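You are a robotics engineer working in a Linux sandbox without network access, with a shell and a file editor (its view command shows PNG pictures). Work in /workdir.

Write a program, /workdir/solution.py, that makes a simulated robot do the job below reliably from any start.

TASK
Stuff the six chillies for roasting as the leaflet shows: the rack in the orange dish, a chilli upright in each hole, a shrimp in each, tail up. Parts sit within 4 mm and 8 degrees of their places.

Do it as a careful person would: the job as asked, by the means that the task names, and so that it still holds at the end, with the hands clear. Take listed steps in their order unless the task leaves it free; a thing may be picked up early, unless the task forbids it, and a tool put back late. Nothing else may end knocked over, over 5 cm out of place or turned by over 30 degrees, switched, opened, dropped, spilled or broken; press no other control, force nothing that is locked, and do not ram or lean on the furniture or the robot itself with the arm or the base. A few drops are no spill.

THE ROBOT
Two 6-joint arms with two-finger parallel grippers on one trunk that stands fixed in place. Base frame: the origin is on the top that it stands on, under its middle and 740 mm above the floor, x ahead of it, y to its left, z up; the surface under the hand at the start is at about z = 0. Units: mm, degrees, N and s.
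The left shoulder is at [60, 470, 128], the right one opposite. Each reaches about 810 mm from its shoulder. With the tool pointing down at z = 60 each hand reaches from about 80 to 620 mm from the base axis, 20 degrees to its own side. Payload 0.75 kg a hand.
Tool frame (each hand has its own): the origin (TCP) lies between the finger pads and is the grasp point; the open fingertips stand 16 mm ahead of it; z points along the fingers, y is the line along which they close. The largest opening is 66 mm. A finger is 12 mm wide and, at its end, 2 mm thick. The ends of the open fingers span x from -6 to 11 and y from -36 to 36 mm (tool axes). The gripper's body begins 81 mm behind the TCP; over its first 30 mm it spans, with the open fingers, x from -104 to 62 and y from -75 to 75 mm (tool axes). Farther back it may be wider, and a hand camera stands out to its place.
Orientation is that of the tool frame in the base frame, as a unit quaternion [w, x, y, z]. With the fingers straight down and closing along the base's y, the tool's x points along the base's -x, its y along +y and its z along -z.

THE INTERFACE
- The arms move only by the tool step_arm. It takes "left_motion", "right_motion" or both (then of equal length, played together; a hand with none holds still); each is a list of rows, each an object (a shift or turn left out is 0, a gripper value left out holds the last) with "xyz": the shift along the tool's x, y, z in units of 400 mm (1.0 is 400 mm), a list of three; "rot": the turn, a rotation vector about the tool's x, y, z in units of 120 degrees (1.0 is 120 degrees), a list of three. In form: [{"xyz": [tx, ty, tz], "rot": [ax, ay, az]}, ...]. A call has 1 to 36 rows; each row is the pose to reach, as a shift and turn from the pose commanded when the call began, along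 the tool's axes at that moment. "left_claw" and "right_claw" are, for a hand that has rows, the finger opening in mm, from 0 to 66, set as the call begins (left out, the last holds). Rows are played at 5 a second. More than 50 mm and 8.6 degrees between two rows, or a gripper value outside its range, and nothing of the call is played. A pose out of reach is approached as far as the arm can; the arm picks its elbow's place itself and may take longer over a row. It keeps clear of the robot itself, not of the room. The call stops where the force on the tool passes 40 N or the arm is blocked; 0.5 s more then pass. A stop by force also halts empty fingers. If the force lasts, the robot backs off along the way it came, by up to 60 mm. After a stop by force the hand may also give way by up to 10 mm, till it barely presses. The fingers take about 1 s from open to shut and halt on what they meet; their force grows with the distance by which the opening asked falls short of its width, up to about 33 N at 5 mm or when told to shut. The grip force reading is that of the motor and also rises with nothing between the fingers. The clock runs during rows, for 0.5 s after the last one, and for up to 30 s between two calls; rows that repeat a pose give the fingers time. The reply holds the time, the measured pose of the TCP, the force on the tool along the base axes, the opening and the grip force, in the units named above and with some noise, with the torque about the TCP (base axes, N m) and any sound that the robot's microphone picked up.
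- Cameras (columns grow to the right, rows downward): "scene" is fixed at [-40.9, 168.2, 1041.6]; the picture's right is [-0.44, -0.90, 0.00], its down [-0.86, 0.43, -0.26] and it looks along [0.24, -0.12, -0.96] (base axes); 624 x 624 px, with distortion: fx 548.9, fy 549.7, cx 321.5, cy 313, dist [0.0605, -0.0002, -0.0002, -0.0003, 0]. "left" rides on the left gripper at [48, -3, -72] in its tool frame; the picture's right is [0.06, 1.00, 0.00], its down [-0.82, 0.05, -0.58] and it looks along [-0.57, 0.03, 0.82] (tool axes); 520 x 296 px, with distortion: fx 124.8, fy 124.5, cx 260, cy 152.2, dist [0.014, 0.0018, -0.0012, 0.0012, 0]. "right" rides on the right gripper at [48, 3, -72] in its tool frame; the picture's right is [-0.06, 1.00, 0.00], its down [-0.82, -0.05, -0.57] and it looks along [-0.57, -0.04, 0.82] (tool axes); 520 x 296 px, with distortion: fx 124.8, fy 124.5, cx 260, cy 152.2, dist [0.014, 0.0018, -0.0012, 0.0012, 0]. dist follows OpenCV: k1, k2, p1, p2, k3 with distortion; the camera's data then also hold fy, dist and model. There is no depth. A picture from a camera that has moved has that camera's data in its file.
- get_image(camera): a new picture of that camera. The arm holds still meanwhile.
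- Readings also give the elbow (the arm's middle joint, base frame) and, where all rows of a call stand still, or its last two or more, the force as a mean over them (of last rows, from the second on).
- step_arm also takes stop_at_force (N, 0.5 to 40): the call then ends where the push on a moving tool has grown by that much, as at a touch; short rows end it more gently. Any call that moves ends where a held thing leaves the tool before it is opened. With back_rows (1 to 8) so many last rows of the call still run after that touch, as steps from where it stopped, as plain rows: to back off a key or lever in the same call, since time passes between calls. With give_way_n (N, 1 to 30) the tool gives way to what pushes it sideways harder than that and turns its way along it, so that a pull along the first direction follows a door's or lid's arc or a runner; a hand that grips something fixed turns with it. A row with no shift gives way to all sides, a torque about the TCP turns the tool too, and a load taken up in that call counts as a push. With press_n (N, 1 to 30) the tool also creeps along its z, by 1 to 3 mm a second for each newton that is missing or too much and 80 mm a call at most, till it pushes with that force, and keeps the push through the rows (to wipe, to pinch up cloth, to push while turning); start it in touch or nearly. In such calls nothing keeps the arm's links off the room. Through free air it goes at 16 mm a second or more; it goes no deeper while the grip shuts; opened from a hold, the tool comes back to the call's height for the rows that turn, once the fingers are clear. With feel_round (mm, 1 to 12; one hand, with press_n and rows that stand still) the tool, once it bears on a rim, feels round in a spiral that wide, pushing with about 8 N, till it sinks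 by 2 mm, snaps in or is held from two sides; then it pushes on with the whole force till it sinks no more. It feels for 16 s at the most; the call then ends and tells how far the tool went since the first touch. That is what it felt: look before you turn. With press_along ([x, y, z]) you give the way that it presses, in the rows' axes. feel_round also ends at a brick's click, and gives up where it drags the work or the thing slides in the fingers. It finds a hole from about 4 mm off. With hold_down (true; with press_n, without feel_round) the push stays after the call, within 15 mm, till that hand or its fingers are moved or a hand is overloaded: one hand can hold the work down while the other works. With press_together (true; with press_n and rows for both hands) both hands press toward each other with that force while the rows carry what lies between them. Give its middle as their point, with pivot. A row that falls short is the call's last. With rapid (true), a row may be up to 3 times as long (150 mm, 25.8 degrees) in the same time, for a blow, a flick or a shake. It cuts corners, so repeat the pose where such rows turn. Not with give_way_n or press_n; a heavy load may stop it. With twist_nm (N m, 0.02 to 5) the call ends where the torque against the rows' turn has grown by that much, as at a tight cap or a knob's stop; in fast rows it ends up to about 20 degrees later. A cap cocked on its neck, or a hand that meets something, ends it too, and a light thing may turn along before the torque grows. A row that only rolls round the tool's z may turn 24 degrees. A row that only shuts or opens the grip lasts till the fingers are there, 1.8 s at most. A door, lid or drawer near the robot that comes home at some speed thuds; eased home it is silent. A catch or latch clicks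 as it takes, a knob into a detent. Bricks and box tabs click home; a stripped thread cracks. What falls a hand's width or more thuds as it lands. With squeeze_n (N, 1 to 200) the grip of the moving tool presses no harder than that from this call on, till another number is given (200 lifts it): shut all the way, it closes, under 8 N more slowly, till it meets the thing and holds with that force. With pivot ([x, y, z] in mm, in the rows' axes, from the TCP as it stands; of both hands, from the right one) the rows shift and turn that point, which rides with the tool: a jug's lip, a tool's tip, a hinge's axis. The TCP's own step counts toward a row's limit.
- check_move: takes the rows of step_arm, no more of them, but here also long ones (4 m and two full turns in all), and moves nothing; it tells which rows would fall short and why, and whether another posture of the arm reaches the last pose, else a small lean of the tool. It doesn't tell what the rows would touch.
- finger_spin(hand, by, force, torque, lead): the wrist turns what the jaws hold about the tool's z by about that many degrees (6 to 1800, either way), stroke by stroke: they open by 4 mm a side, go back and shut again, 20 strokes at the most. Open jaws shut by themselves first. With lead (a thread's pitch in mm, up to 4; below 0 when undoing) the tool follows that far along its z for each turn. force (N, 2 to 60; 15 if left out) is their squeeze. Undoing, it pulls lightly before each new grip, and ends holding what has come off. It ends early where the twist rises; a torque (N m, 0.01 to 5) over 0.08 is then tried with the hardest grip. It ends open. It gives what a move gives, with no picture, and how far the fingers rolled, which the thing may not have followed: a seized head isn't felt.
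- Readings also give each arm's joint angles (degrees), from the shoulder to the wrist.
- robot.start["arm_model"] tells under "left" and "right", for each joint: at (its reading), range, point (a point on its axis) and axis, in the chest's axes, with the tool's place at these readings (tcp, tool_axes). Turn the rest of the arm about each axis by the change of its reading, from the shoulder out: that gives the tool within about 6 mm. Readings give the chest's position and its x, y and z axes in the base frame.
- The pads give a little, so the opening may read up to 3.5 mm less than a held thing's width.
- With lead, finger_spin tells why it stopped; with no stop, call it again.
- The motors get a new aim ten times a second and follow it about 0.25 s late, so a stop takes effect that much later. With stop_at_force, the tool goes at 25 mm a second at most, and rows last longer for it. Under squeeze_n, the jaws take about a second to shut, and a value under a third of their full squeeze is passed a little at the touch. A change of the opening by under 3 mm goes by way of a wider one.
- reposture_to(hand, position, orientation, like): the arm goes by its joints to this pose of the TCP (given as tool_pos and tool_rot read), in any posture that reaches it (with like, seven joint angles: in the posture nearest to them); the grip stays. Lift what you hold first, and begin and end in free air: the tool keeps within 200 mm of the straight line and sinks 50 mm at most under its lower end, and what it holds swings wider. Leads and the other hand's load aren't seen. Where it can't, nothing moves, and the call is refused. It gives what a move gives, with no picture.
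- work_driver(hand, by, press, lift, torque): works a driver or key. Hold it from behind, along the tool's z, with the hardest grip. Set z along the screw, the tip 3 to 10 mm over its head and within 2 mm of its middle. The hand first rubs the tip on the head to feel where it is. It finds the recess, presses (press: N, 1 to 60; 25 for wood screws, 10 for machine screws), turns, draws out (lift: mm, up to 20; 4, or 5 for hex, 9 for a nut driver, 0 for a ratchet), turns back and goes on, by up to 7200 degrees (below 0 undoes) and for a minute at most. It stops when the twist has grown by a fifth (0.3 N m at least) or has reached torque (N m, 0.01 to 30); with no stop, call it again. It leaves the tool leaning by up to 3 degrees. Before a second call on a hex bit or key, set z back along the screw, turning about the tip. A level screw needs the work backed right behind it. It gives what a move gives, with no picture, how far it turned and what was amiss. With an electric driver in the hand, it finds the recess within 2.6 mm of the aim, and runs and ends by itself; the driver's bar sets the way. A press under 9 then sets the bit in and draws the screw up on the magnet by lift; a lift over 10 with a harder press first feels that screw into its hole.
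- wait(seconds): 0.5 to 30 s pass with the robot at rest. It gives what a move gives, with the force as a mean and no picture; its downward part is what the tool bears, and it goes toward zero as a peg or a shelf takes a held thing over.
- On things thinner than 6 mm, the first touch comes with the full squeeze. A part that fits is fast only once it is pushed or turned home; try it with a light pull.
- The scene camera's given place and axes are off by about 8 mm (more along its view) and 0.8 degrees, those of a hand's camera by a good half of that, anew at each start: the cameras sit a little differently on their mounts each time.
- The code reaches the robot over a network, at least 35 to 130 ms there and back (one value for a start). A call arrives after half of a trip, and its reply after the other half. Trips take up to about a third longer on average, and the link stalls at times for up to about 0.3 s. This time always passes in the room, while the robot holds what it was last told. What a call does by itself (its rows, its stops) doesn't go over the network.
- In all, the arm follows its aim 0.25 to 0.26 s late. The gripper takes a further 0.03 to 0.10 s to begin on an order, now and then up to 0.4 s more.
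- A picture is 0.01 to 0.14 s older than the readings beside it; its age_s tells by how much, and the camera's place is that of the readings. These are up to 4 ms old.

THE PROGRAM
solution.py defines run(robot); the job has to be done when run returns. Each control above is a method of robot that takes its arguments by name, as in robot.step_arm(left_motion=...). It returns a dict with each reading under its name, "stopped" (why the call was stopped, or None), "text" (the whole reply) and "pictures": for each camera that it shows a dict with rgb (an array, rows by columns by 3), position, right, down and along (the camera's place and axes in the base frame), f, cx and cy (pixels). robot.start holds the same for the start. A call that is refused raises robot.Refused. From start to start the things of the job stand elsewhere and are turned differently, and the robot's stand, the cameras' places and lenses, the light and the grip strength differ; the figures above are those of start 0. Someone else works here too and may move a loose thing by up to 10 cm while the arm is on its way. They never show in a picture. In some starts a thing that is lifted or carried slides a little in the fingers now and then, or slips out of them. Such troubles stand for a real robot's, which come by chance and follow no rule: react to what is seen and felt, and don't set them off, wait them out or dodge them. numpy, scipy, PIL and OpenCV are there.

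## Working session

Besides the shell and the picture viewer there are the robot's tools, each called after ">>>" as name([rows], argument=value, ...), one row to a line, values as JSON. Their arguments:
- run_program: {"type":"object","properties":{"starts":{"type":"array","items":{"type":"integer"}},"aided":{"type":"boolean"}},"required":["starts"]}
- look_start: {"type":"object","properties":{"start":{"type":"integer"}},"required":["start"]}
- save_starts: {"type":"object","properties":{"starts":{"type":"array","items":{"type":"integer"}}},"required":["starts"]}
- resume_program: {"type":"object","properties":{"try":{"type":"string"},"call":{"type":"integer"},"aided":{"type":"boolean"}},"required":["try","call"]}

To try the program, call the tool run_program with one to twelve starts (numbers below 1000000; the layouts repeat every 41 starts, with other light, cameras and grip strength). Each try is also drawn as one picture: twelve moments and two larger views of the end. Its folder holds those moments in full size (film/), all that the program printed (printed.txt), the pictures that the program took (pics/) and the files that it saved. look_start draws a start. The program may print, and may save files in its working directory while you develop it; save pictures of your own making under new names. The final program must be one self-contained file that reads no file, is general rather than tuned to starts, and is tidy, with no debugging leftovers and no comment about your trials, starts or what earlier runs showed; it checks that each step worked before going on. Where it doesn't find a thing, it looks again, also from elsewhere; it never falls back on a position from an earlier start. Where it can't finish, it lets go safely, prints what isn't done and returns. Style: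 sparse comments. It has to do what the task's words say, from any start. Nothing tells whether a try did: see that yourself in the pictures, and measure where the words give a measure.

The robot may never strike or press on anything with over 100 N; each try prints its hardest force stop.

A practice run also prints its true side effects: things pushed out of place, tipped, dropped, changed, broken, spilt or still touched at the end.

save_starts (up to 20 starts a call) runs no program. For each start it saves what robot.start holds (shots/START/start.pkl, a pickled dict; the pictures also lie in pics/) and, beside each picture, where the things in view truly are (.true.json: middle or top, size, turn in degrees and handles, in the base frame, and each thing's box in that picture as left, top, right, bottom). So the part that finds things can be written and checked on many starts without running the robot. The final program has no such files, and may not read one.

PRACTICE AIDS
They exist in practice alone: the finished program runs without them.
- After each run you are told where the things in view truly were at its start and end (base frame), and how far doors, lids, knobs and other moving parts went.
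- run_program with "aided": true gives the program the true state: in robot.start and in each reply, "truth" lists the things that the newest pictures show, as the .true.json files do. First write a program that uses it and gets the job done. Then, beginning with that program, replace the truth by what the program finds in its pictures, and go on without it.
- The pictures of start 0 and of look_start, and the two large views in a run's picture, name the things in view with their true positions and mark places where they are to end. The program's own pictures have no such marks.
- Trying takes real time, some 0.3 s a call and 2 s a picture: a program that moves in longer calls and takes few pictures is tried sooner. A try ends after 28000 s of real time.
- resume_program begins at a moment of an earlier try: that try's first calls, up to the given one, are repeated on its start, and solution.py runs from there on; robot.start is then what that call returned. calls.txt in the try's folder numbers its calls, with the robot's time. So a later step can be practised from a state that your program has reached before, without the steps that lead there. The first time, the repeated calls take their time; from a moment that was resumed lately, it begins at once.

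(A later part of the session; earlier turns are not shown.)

>>> run_program(starts=[3,47,52,2,5,49], aided=true)

```text
start 3: the program ran to its end; ended at 1250 s after 629 calls; force stops 0; side effects: none; picture: runs/023_start3/film.png
truly, at the start (base frame, mm): roasting dish middle [273.0, 72.0, 13.0], turned -105.0 degrees; chilli rack middle [442.0, 82.0, 35.0], turned -89.0 degrees; hollow chilli middle [184.0, 462.0, 21.0], turned -152.0 degrees; whole shrimp middle [268.0, -183.0, 16.0], turned -170.0 degrees; hollow chilli middle [174.0, 347.0, 21.0], turned -166.0 degrees; whole shrimp middle [271.0, -298.0, 16.0], turned 176.0 degrees; hollow chilli middle [258.0, 455.0, 21.0], turned -169.0 degrees; whole shrimp middle [342.0, -181.0, 16.0], turned 173.0 degrees; hollow chilli middle [247.0, 340.0, 21.0], turned -155.0 degrees; whole shrimp middle [345.0, -297.0, 16.0], turned -173.0 degrees; hollow chilli middle [332.0, 449.0, 21.0], turned -153.0 degrees; whole shrimp middle [416.0, -179.0, 16.0], turned -171.0 degrees; hollow chilli middle [321.0, 333.0, 21.0], turned -164.0 degrees; whole shrimp middle [419.0, -295.0, 16.0], turned 178.0 degrees; chilli board middle [253.0, 398.0, 4.0], turned -95.0 degrees; shrimp board middle [343.0, -239.0, 4.0], turned -88.0 degrees
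truly, at the end (base frame, mm): roasting dish middle [273.0, 72.0, 13.0], turned -105.0 degrees; chilli rack middle [274.0, 69.0, 50.0], turned -106.0 degrees; hollow chilli middle [184.0, 462.0, 21.0], turned -152.0 degrees; whole shrimp middle [268.0, -183.0, 16.0], turned -170.0 degrees; hollow chilli middle [174.0, 347.0, 21.0], turned -166.0 degrees; whole shrimp middle [271.0, -298.0, 16.0], turned 176.0 degrees; hollow chilli middle [258.0, 455.0, 21.0], turned -169.0 degrees; whole shrimp middle [342.0, -181.0, 16.0], turned 173.0 degrees; hollow chilli middle [247.0, 340.0, 21.0], turned -155.0 degrees; whole shrimp middle [345.0, -297.0, 16.0], turned -173.0 degrees; hollow chilli middle [332.0, 449.0, 21.0], turned -153.0 degrees; whole shrimp middle [416.0, -179.0, 16.0], turned -171.0 degrees; hollow chilli middle [321.0, 333.0, 21.0], turned -164.0 degrees; whole shrimp middle [419.0, -295.0, 16.0], turned 178.0 degrees; shrimp board middle [343.0, -239.0, 4.0], turned -88.0 degrees; chilli board middle [253.0, 398.0, 4.0], turned -95.0 degrees

start 47: the program ran to its end; ended at 1939 s after 917 calls; force stops 0; side effects: chilli rack is still touched; picture: runs/023_start47/film.png
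truly, at the start (base frame, mm): roasting dish middle [266.0, 116.0, 13.0], turned -91.0 degrees; chilli rack middle [429.0, 90.0, 35.0], turned -78.0 degrees; hollow chilli middle [259.0, 504.0, 21.0], turned -159.0 degrees; whole shrimp middle [212.0, -125.0, 16.0], turned 165.0 degrees; hollow chilli middle [235.0, 391.0, 21.0], turned -173.0 degrees; whole shrimp middle [166.0, -231.0, 16.0], turned 151.0 degrees; hollow chilli middle [332.0, 489.0, 21.0], turned -176.0 degrees; whole shrimp middle [280.0, -154.0, 16.0], turned 148.0 degrees; hollow chilli middle [307.0, 375.0, 21.0], turned -162.0 degrees; whole shrimp middle [234.0, -260.0, 16.0], turned 162.0 degrees; hollow chilli middle [404.0, 473.0, 21.0], turned -160.0 degrees; whole shrimp middle [348.0, -183.0, 16.0], turned 164.0 degrees; hollow chilli middle [380.0, 360.0, 21.0], turned -171.0 degrees; whole shrimp middle [302.0, -290.0, 16.0], turned 153.0 degrees; shrimp board middle [257.0, -207.0, 4.0], turned -113.0 degrees; chilli leaflet middle [634.0, 68.0, 133.0], turned -90.0 degrees
truly, at the end (base frame, mm): roasting dish middle [266.0, 116.0, 13.0], turned -91.0 degrees; chilli rack middle [268.0, 115.0, 119.0], turned -91.0 degrees; hollow chilli middle [259.0, 504.0, 21.0], turned -159.0 degrees; whole shrimp middle [212.0, -125.0, 16.0], turned 165.0 degrees; hollow chilli middle [235.0, 391.0, 21.0], turned -173.0 degrees; whole shrimp middle [166.0, -231.0, 16.0], turned 151.0 degrees; hollow chilli middle [332.0, 489.0, 21.0], turned -176.0 degrees; whole shrimp middle [280.0, -154.0, 16.0], turned 148.0 degrees; hollow chilli middle [307.0, 375.0, 21.0], turned -162.0 degrees; whole shrimp middle [234.0, -260.0, 16.0], turned 162.0 degrees; hollow chilli middle [404.0, 473.0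, 21.0], turned -160.0 degrees; whole shrimp middle [348.0, -183.0, 16.0], turned 164.0 degrees; hollow chilli middle [380.0, 360.0, 21.0], turned -171.0 degrees; whole shrimp middle [302.0, -290.0, 16.0], turned 153.0 degrees; shrimp board middle [257.0, -207.0, 4.0], turned -113.0 degrees; chilli board middle [320.0, 432.0, 4.0], turned -102.0 degrees

start 52: the program ran to its end; ended at 212 s after 116 calls; force stops 0; side effects: chilli rack is still touched; picture: runs/023_start52/film.png
truly, at the start (base frame, mm): roasting dish middle [247.0, 16.0, 13.0], turned -94.0 degrees; chilli rack middle [411.0, -13.0, 35.0], turned -100.0 degrees; hollow chilli middle [257.0, 344.0, 21.0], turned -138.0 degrees; whole shrimp middle [209.0, -256.0, 16.0], turned -174.0 degrees; hollow chilli middle [275.0, 229.0, 21.0], turned -152.0 degrees; whole shrimp middle [206.0, -372.0, 16.0], turned 172.0 degrees; hollow chilli middle [330.0, 355.0, 21.0], turned -155.0 degrees; whole shrimp middle [283.0, -258.0, 16.0], turned 169.0 degrees; hollow chilli middle [348.0, 241.0, 21.0], turned -141.0 degrees; whole shrimp middle [280.0, -374.0, 16.0], turned -177.0 degrees; hollow chilli middle [403.0, 367.0, 21.0], turned -139.0 degrees; whole shrimp middle [357.0, -260.0, 16.0], turned -175.0 degrees; hollow chilli middle [421.0, 252.0, 21.0], turned -150.0 degrees; whole shrimp middle [354.0, -376.0, 16.0], turned 174.0 degrees; chilli board middle [339.0, 298.0, 4.0], turned -81.0 degrees; shrimp board middle [281.0, -316.0, 4.0], turned -92.0 degrees
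truly, at the end (base frame, mm): roasting dish middle [247.0, 16.0, 13.0], turned -94.0 degrees; chilli rack middle [247.0, 18.0, 144.0], turned -93.0 degrees; hollow chilli middle [257.0, 344.0, 21.0], turned -138.0 degrees; whole shrimp middle [209.0, -256.0, 16.0], turned -174.0 degrees; hollow chilli middle [275.0, 229.0, 21.0], turned -152.0 degrees; whole shrimp middle [206.0, -372.0, 16.0], turned 172.0 degrees; hollow chilli middle [330.0, 355.0, 21.0], turned -155.0 degrees; whole shrimp middle [283.0, -258.0, 16.0], turned 169.0 degrees; hollow chilli middle [348.0, 241.0, 21.0], turned -141.0 degrees; whole shrimp middle [280.0, -374.0, 16.0], turned -177.0 degrees; hollow chilli middle [403.0, 367.0, 21.0], turned -139.0 degrees; whole shrimp middle [357.0, -260.0, 16.0], turned -175.0 degrees; hollow chilli middle [421.0, 252.0, 21.0], turned -150.0 degrees; whole shrimp middle [354.0, -376.0, 16.0], turned 174.0 degrees; chilli board middle [339.0, 298.0, 4.0], turned -81.0 degrees; chilli leaflet middle [613.0, 41.0, 133.0], turned -90.0 degrees

start 2: the program ran to its end; ended at 205 s after 108 calls; force stops 0; side effects: chilli rack is still touched; picture: runs/023_start2/film.png
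truly, at the start (base frame, mm): roasting dish middle [250.0, 39.0, 13.0], turned -91.0 degrees; chilli rack middle [418.0, 41.0, 35.0], turned -99.0 degrees; hollow chilli middle [261.0, 420.0, 21.0], turned -168.0 degrees; whole shrimp middle [180.0, -265.0, 16.0], turned -160.0 degrees; hollow chilli middle [221.0, 311.0, 21.0], turned 178.0 degrees; whole shrimp middle [205.0, -379.0, 16.0], turned -174.0 degrees; hollow chilli middle [330.0, 394.0, 21.0], turned 175.0 degrees; whole shrimp middle [252.0, -250.0, 16.0], turned -177.0 degrees; hollow chilli middle [290.0, 286.0, 21.0], turned -171.0 degrees; whole shrimp middle [277.0, -363.0, 16.0], turned -163.0 degrees; hollow chilli middle [400.0, 369.0, 21.0], turned -169.0 degrees; whole shrimp middle [325.0, -234.0, 16.0], turned -161.0 degrees; hollow chilli middle [359.0, 260.0, 21.0], turned -180.0 degrees; whole shrimp middle [349.0, -347.0, 16.0], turned -172.0 degrees; chilli board middle [310.0, 340.0, 4.0], turned -110.0 degrees; shrimp board middle [265.0, -306.0, 4.0], turned -78.0 degrees
truly, at the end (base frame, mm): roasting dish middle [250.0, 39.0, 13.0], turned -91.0 degrees; chilli rack middle [248.0, 40.0, 143.0], turned -91.0 degrees; hollow chilli middle [261.0, 420.0, 21.0], turned -168.0 degrees; whole shrimp middle [180.0, -265.0, 16.0], turned -160.0 degrees; hollow chilli middle [221.0, 311.0, 21.0], turned 178.0 degrees; whole shrimp middle [205.0, -379.0, 16.0], turned -174.0 degrees; hollow chilli middle [330.0, 394.0, 21.0], turned 175.0 degrees; whole shrimp middle [252.0, -250.0, 16.0], turned -177.0 degrees; hollow chilli middle [290.0, 286.0, 21.0], turned -171.0 degrees; whole shrimp middle [277.0, -363.0, 16.0], turned -163.0 degrees; whole shrimp middle [325.0, -234.0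, 16.0], turned -161.0 degrees; whole shrimp middle [349.0, -347.0, 16.0], turned -172.0 degrees; chilli board middle [310.0, 340.0, 4.0], turned -110.0 degrees; chilli leaflet middle [617.0, -7.0, 133.0], turned -91.0 degrees; shrimp board middle [265.0, -306.0, 4.0], turned -78.0 degrees

start 5: the program ran to its end; ended at 2146 s after 954 calls; force stops 0; side effects: chilli rack is still touched; picture: runs/023_start5/film.png
truly, at the start (base frame, mm): roasting dish middle [216.0, 123.0, 13.0], turned -112.0 degrees; chilli rack middle [423.0, 94.0, 35.0], turned -102.0 degrees; hollow chilli middle [256.0, 458.0, 21.0], turned -144.0 degrees; whole shrimp middle [184.0, -112.0, 16.0], turned 176.0 degrees; hollow chilli middle [263.0, 342.0, 21.0], turned -158.0 degrees; whole shrimp middle [160.0, -225.0, 16.0], turned 162.0 degrees; hollow chilli middle [330.0, 463.0, 21.0], turned -161.0 degrees; whole shrimp middle [256.0, -127.0, 16.0], turned 159.0 degrees; hollow chilli middle [337.0, 347.0, 21.0], turned -147.0 degrees; whole shrimp middle [233.0, -241.0, 16.0], turned 173.0 degrees; hollow chilli middle [404.0, 467.0, 21.0], turned -145.0 degrees; whole shrimp middle [329.0, -142.0, 16.0], turned 175.0 degrees; hollow chilli middle [411.0, 352.0, 21.0], turned -156.0 degrees; whole shrimp middle [305.0, -256.0, 16.0], turned 164.0 degrees; shrimp board middle [244.0, -184.0, 4.0], turned -102.0 degrees; chilli board middle [333.0, 405.0, 4.0], turned -86.0 degrees
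truly, at the end (base frame, mm): roasting dish middle [216.0, 123.0, 13.0], turned -112.0 degrees; chilli rack middle [219.0, 123.0, 117.0], turned -111.0 degrees; hollow chilli middle [256.0, 458.0, 21.0], turned -144.0 degrees; whole shrimp middle [184.0, -112.0, 16.0], turned 176.0 degrees; hollow chilli middle [263.0, 342.0, 21.0], turned -158.0 degrees; whole shrimp middle [160.0, -225.0, 16.0], turned 162.0 degrees; hollow chilli middle [330.0, 463.0, 21.0], turned -161.0 degrees; whole shrimp middle [256.0, -127.0, 16.0], turned 159.0 degrees; hollow chilli middle [337.0, 347.0, 21.0], turned -147.0 degrees; whole shrimp middle [233.0, -241.0, 16.0], turned 173.0 degrees; hollow chilli middle [404.0, 467.0, 21.0], turned -145.0 degrees; whole shrimp middle [329.0, -142.0, 16.0], turned 175.0 degrees; hollow chilli middle [411.0, 352.0, 21.0], turned -156.0 degrees; whole shrimp middle [305.0, -256.0, 16.0], turned 164.0 degrees; chilli board middle [333.0, 405.0, 4.0], turned -86.0 degrees; shrimp board middle [244.0, -184.0, 4.0], turned -102.0 degrees

start 49: the program ran to its end; ended at 209 s after 113 calls; force stops 0; side effects: chilli rack is still touched; picture: runs/023_start49/film.png
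truly, at the start (base frame, mm): roasting dish middle [285.0, -78.0, 13.0], turned -79.0 degrees; chilli rack middle [451.0, -63.0, 35.0], turned -88.0 degrees; hollow chilli middle [186.0, 328.0, 21.0], turned -175.0 degrees; whole shrimp middle [263.0, -339.0, 16.0], turned 169.0 degrees; hollow chilli middle [132.0, 225.0, 21.0], turned 171.0 degrees; whole shrimp middle [226.0, -448.0, 16.0], turned 155.0 degrees; hollow chilli middle [252.0, 293.0, 21.0], turned 168.0 degrees; whole shrimp middle [333.0, -362.0, 16.0], turned 152.0 degrees; hollow chilli middle [198.0, 191.0, 21.0], turned -178.0 degrees; whole shrimp middle [296.0, -472.0, 16.0], turned 166.0 degrees; hollow chilli middle [317.0, 259.0, 21.0], turned -176.0 degrees; whole shrimp middle [403.0, -386.0, 16.0], turned 168.0 degrees; hollow chilli middle [263.0, 156.0, 21.0], turned 173.0 degrees; whole shrimp middle [366.0, -496.0, 16.0], turned 157.0 degrees; shrimp board middle [314.0, -417.0, 4.0], turned -109.0 degrees; chilli leaflet middle [625.0, -80.0, 133.0], turned -90.0 degrees
truly, at the end (base frame, mm): roasting dish middle [285.0, -77.0, 13.0], turned -79.0 degrees; chilli rack middle [284.0, -77.0, 140.0], turned -79.0 degrees; hollow chilli middle [186.0, 328.0, 21.0], turned -175.0 degrees; whole shrimp middle [263.0, -339.0, 16.0], turned 169.0 degrees; hollow chilli middle [132.0, 225.0, 21.0], turned 171.0 degrees; whole shrimp middle [226.0, -448.0, 16.0], turned 155.0 degrees; hollow chilli middle [252.0, 293.0, 21.0], turned 168.0 degrees; whole shrimp middle [333.0, -362.0, 16.0], turned 152.0 degrees; hollow chilli middle [198.0, 191.0, 21.0], turned -178.0 degrees; whole shrimp middle [296.0, -472.0, 16.0], turned 166.0 degrees; hollow chilli middle [317.0, 259.0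, 21.0], turned -176.0 degrees; whole shrimp middle [403.0, -386.0, 16.0], turned 168.0 degrees; hollow chilli middle [263.0, 156.0, 21.0], turned 173.0 degrees; whole shrimp middle [366.0, -496.0, 16.0], turned 157.0 degrees; chilli board middle [225.0, 242.0, 4.0], turned -118.0 degrees; chilli leaflet middle [625.0, -80.0, 133.0], turned -90.0 degrees
```

```bash
cd /workdir; for s in 3 47 52 2 5 49; do echo == $s; sort runs/023_start$s/out.txt | uniq -c; grep misfit runs/023_start$s/trace.txt | head -5 | cut -c1-160; done; sed -n '/lift_rack/,$p' runs/023_start2/trace.txt | cut -c1-170 | head -42
```

```text
== 3
      3 Setback: not found: rack.
      2 Setback: the rack doesn't sit in the middle of the dish.
      1 calls 630 t 1249.7
  98   193s  misfit inf [  -0.3   -1.  -180. ] true [-1. -2.] n52,q0.42,2mm,0d n90,q0.43,2mm,0d n133,q0.36,2mm,0d
 143   284s  misfit inf [   0.3   -0.9 -179.9] true [ 0. -2.] n52,q0.38,2mm,1d n90,q0.45,1mm,0d n134,q0.34,1mm,0d
 185   372s  misfit inf [  -0.1    0.5 -179.5] true [0. 0.] n52,q0.39,1mm,1d n90,q0.40,1mm,1d n134,q0.36,1mm,0d
 225   458s  misfit inf [   0.4   -0.5 -179.5] true [ 0. -1.] n52,q0.43,1mm,1d n91,q0.40,1mm,1d n135,q0.35,1mm,1d
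 267   546s  misfit inf [   0.6   -0.6 -179.6] true [ 0. -1.] n52,q0.47,1mm,0d n90,q0.48,1mm,0d n135,q0.40,1mm,0d
== 47
      5 Setback: the rack doesn't sit in the middle of the dish.
      1 calls 918 t 1939.5
 106   205s  misfit inf [-1.8 -2.4 -0. ] true [-2. -3.] n52,q0.42,3mm,0d n92,q0.42,3mm,0d n137,q0.39,3mm,0d
 151   298s  misfit inf [-0.2 -1.4  0. ] true [ 0. -2.] n52,q0.40,1mm,1d n92,q0.42,1mm,1d n137,q0.38,1mm,0d
 191   387s  misfit inf [-0.6 -0.  -0.1] true [ 0. -1.] n52,q0.41,0mm,0d n92,q0.40,0mm,0d n137,q0.38,0mm,0d
 232   476s  misfit inf [ 0.  -0.2 -0.4] true [0. 0.] n52,q0.41,0mm,0d n92,q0.39,1mm,0d n137,q0.39,1mm,0d
 279   571s  misfit inf [-1.2  0.2  0.1] true [-1.  0.] n52,q0.39,1mm,0d n91,q0.44,1mm,0d n136,q0.39,1mm,0d
== 52
      5 Setback: the right arm has no clear way.
      1 calls 117 t 211.6
  97   186s  misfit inf [   0.3    1.  -180. ] true [0. 1.] n52,q0.35,2mm,0d n93,q0.38,2mm,0d n133,q0.37,1mm,0d
== 2
      1 Setback: the rack isn't where it was.
      4 Setback: the right arm has no clear way.
      1 calls 109 t 205.2
  92   181s  misfit inf [-1.2 -0.3  0.3] true [-1. -1.] n52,q0.38,1mm,0d n92,q0.36,0mm,1d n134,q0.35,1mm,1d
== 5
      5 Setback: the rack doesn't sit in the middle of the dish.
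      1 calls 955 t 2146.2
  99   210s  misfit inf [  -0.7   -0.8 -180.1] true [-1. -1.] n52,q0.31,2mm,0d n91,q0.31,2mm,0d n131,q0.34,2mm,0d
 145   312s  misfit inf [   0.1   -0.2 -180.3] true [ 0. -1.] n52,q0.30,2mm,0d n91,q0.32,2mm,0d n131,q0.33,1mm,0d
 188   412s  misfit inf [   0.3    0.4 -180.5] true [0. 0.] n52,q0.34,1mm,0d n90,q0.37,1mm,0d n131,q0.36,0mm,0d
 230   510s  misfit inf [   0.3    0.6 -179.9] true [0. 0.] n52,q0.30,0mm,1d n90,q0.30,1mm,1d n130,q0.30,1mm,0d
 275   612s  misfit inf [   0.1    0.  -180.1] true [ 0. -1.] n52,q0.29,0mm,0d n90,q0.29,1mm,1d n131,q0.34,2mm,0d
== 49
      5 Setback: the right arm has no clear way.
      1 calls 114 t 208.9
  95   186s  misfit inf [ 0.9  0.4 -0.3] true [1. 3.] n52,q0.35,2mm,0d n94,q0.37,2mm,0d n133,q0.39,2mm,0d
  43    83s  lift_rack
  43    83s   confirm left dish rack
  43    83s   plan_rack Plan(-1,left,None) 0.1s
  43    83s   close_on left <rack None [420.7  36.2   0. ]> @[-3.4  0.  46.1] _ _
  44    87s    travel right [ -2. -23. 115.   6.  88.   1.] 0.0s
  45    91s    travel left [ 51.  49.  39.  -2.  95. -44.] 0.1s
  46    91s    look left [418.1  31.4 100.5] sh[-0.3 -4.6 -0.2] DOUBT rack 0.1s
  46    91s    SETBACK in close_on the rack isn't where it was
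  46    91s   SETBACK in lift_rack the rack isn't where it was
  46    91s  SETBACK in seat_rack the rack isn't where it was
  46    91s Setback: the rack isn't where it was.
  46    91s recover
  46    91s  withdraw left 35
  47    92s seat_rack
  47    92s  lift_rack
  47    92s   confirm left dish rack
  48    96s    travel left [46. 37. 46. -1. 88. 50.] 0.0s
  49    96s    look left [458.7  65.1 170.7] DOUBT rack 0.0s
  49    96s    locate rack
  50    98s     travel left [ 46.  38.  33.  -1. 100.  50.] 0.0s
  51    98s     look left [449.   72.6 228.1] DOUBT rack 0.0s
  51    98s     admit rack [439.5 -30.5  81.5] 0.3s
  51    98s   plan_rack Plan(-4,right,None) 0.1s
  51    98s   close_on right <rack None [439.5 -30.5   0. ]> @[ 3.  -0.  46.4] _ _
  52   102s    travel left [ -0. -23. 114.  -2.  90.   4.] 0.1s
  53   106s    travel right [ 47.  49.  37.   9.  89. -31.] 0.1s
  54   106s    look right [437.3 -24.   94.6] ra[ 2.5 -6.7 -0.5]  0.0s
  55   108s    grip 48 -> 48.0
  56   109s    reach [440.  -27.7  66.4] miss [-0.6 -0.3 -0.4] F [3.9 5.3 0.4] o 48.0
  58   111s    reach [440.  -27.7  46.4] miss [ 0.3 -0.  -0.3] F [-0.2  0.3  1.3] o 48.0
  59   114s    grip 0 200 -> 28.0
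  60   115s   reach [440.4 -28.   92.6] miss [ 1.5 -1.4 -4.6] F [-1.3 -1.1 -2.4] o 28.0
  60   115s  bring_rack right @[420.7  36.2   0. ]
  61   115s   look right [441.9 -29.5  88. ]  0.0s
  61   115s   held True [441.6 -31.6  78.2] err [ 3.6 -5.6  0.2] tilt 0.4/0 yaw 81/-99.0 n63,q0.87,1mm,0d n63,q0.89,0mm,0d
  62   118s   travel right [ 67.  36.  62.   8.  77. -19.] 0.0s
  62   118s   peer left dish _ 3
  63   123s    travel left [ 86.  -4. 114. -31.  55.  85.] 0.3s
  64   123s    look left [168.5  90.1 151.8] ch[ 5.1 -4.7 -0.7] di[ 3.1 -4.1 -0.5] sh[-0.4 -4.7 -0.2]  0.0s
  65   128s   travel left [ -0. -23. 114.  -2.  90.   4.] 0.2s
  65   128s  lower_rack right
  66   128s   look right [252.7  36.7  94.4]  0.0s
```

```bash
cd /workdir; sed -n '/misfit/,$p' runs/023_start2/trace.txt | cut -c1-170 | head -40; grep -n "Setback\|lose" runs/023_start3/trace.txt | head; awk '$1>=392 && $1<=430' runs/023_start3/trace.txt | cut -c1-170 | head -70
```

```text
  92   181s  misfit inf [-1.2 -0.3  0.3] true [-1. -1.] n52,q0.38,1mm,0d n92,q0.36,0mm,1d n134,q0.35,1mm,1d
  92   181s  lift_rack
  92   181s   confirm left rack
  92   181s   plan_rack Plan(0,right,None) 0.2s
  92   181s   close_on right <rack None [252.3  34.4   4. ]> @[-3.4  0.  46.1] _ _
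  93   186s    travel left [ -0. -23. 114.  -2.  90.   4.] 0.1s
  94   191s    travel right [ 68.  40.  53.   6.  86. -18.] 0.1s
  95   191s    look right [251.4  37.7 100.6] ch[ 5.7 -5.  -0.8] ra[ 3.3 -3.7 -0.3]  0.0s
  96   193s    grip 48 -> 47.8
  98   195s    reach [252.4  37.7  70.1] miss [-0.5  0.5 -1.3] F [0.7 1.3 1.3] o 47.8
 100   198s    reach [252.4  37.7  50.1] miss [-0.   0.3 -0.4] F [-0.6  1.1  0.1] o 47.8
 101   200s    grip 0 200 -> 27.9
 102   202s   reach [252.4  37.8  97.7] miss [ 0.3 -0.2 -1.8] F [ 0.5  0.5 -4.4] o 27.9
 102   202s  bring_rack right @[420.7  36.2   0. ]
 103   202s   look right [252.7  37.6  96. ]  0.0s
 103   202s   held True [252.5  35.1  85.2] err [ 4.5 -3.9  0.2] tilt 0.1/0 yaw -92/-91.0 n65,q0.86,1mm,0d n65,q0.89,1mm,0d
 103   202s    SETBACK in travel the right arm has no clear way
 103   202s   SETBACK in bring_rack the right arm has no clear way
 103   202s  SETBACK in seat_rack the right arm has no clear way
 103   202s Setback: the right arm has no clear way.
 103   202s recover
 103   202s  withdraw right 0
 104   204s seat_rack
 104   204s  bring_rack right @[420.7  36.2   0. ]
 105   204s   look right [252.6  38.  126.5]  0.0s
 105   204s   held True [252.3  35.6 115.7] err [ 4.3 -3.4  0.7] tilt 0.2/0 yaw -92/-91.0 n66,q0.83,0mm,0d n66,q0.82,0mm,0d
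 105   204s    SETBACK in travel the right arm has no clear way
 105   204s   SETBACK in bring_rack the right arm has no clear way
 105   204s  SETBACK in seat_rack the right arm has no clear way
 105   204s Setback: the right arm has no clear way.
 105   204s recover
 105   204s  withdraw right 0
 106   205s seat_rack
 106   205s  bring_rack right @[420.7  36.2   0. ]
 107   205s   look right [251.9  38.8 153.7]  0.0s
 107   205s   held True [251.6  36.3 143. ] err [ 3.6 -3.7 -0. ] tilt 0.1/0 yaw -92/-91.0 n66,q0.83,0mm,0d n65,q0.85,1mm,1d
 107   205s    SETBACK in travel the right arm has no clear way
 107   205s   SETBACK in bring_rack the right arm has no clear way
 107   205s  SETBACK in seat_rack the right arm has no clear way
 107   205s Setback: the right arm has no clear way.
66:  47    89s   close_on left <rack None [446.5  83.8   0. ]> @[-3.4  0.  46.1] _ _
128:  98   193s   close_on left <rack None [277.6  71.2   4. ]> @[-3.4  0.  46.1] _ _
180: 143   284s   close_on left <rack None [278.5  71.4   4. ]> @[-3.4  0.  46.1] _ _
232: 185   372s   close_on left <rack None [278.  73.   4.]> @[-3.4  0.  46.1] _ _
284: 225   458s   close_on left <rack None [278.4  71.8   4. ]> @[-3.4  0.  46.1] _ _
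293: 232   473s Setback: the rack doesn't sit in the middle of the dish.
341: 267   546s   close_on left <rack None [278.5  71.7   4. ]> @[-3.4  0.  46.1] _ _
393: 311   636s   close_on left <rack None [278.1  71.4   4. ]> @[-3.4  0.  46.1] _ _
445: 355   726s   close_on left <rack None [277.4  72.2   4. ]> @[-3.4  0.  46.1] _ _
497: 396   813s   close_on left <rack None [277.8  71.2   4. ]> @[-3.4  0.  46.1] _ _
 392   804s   travel right [68. 26. 71. -2. 78. 26.] 0.1s
 393   804s   look right [254.3  -2.3 136. ] ra[4.8 1.2 0.5] sh[ 5.9  1.2 -0.4]  0.0s
 394   808s   travel right [ -1. -23. 115.   2.  89.  -4.] 0.1s
 395   813s   travel left [ 50.  10.  95.   7.  75. -89.] 0.0s
 396   813s   look left [299.5 143.8 135.5] ra[4.8 1.2 0.5] sh[ 5.9  1.2 -0.4]  0.0s
 396   813s  misfit inf [  -0.2   -1.1 -179.5] true [ 0. -2.] n52,q0.42,2mm,1d n90,q0.41,2mm,0d n133,q0.38,2mm,0d
 396   813s  lift_rack
 396   813s   confirm left rack
 396   813s   plan_rack Plan(0,left,None) 0.1s
 396   813s   close_on left <rack None [277.8  71.2   4. ]> @[-3.4  0.  46.1] _ _
 397   820s    travel left [ 61.  21.  86.   0.  73. 139.] 0.0s
 398   820s    look left [278.8  75.1  97.6] ra[4.7 1.1 0.6]  0.0s
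 399   821s    grip 48 -> 47.9
 400   822s    reach [278.6  74.4  70.1] miss [ 0.1  0.8 -0.5] F [0.  0.3 1. ] o 47.9
 403   826s    reach [278.6  74.4  50.1] miss [ 0.  -0.5  0.3] F [-2.5  1.8 -0.5] o 47.9
 404   828s    grip 0 200 -> 28.4
 405   829s   reach [278.8  73.8  98.5] miss [ 0.1 -0.5 -0.2] F [ 0.7 -0.9 -5.9] o 28.3
 405   829s  SETBACK in seat_rack the rack doesn't sit in the middle of the dish
 405   829s Setback: the rack doesn't sit in the middle of the dish.
 405   829s recover
 405   829s  withdraw left 0
 406   831s   lose left
 407   833s    grip 42 -> 41.8
 407   833s   SETBACK in withdraw the rack left the fingers
 407   833s seat_rack
 407   833s  lift_rack
 407   833s   confirm left rack
 407   833s    locate rack
 408   834s     grip 66 -> 65.9
 409   837s     travel left [ 56.  27.  51.   0. 103.  58.] 0.0s
 410   837s     look left [334.3  70.7 230.5] ch sh[ 5.9  1.1 -0.4]  0.0s
 411   840s     travel left [ 60.  36.  36.   0. 109.  13.] 0.0s
 412   840s     look left [314.3  27.7 231.3] sh[ 5.9  1.1 -0.4]  0.0s
 413   844s     travel left [ 55.  15.  69.   0.  96. 107.] 0.0s
 414   844s     look left [314.3 113.9 230.7] ch  0.0s
 415   847s     travel left [ 35.  -8.  86.   0. 103.  38.] 0.0s
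 416   847s     look left [316.  290.1 297.4] ch[4.4 0.  0.1] sh[ 5.9  1.2 -0.4]  0.0s
 417   850s     travel left [57. 11. 75.  7. 86. 59.] 0.0s
 418   850s     look left [285.   80.3 241.9] sh[ 5.9  1.2 -0.4]  0.0s
 419   852s     travel left [ 61.  35.  41. -17.  95.  61.] 0.0s
 420   852s     look left [378.4  20.9 224.2] sh[ 5.9  1.2 -0.4]  0.0s
 421   856s     travel left [ 37. -16. 107.  12.  80. 129.] 0.0s
 422   856s     look left [279.5 251.7 234.4] ch[4.4 0.  0.1]  0.0s
 423   862s     travel left [ 71. -23. 120. -19.  78. -13.] 0.0s
 424   862s     look left [205.8 244.2 205.8] ch[ 4.3 -0.   0.1] sh[ 5.9  1.2 -0.4]  0.0s
 425   865s     travel left [ 60.  -1. 106.   0.  46.  20.] 0.0s
 426   865s     look left [283.8  84.8 181.2] sh[ 5.9  1.2 -0.4]  0.0s
 427   869s     travel left [ -5. -18. 125.  26.  77.  33.] 0.0s
 428   869s     look left [310.8 409.2 163.6] ch[ 4.4 -0.1  0.1]  0.0s
 429   873s     travel left [ 69.   5. 104. -19.  53. 140.] 0.0s
 430   873s     look left [267.9  81.4 142.9] sh[ 5.9  1.2 -0.4]  0.0s
```

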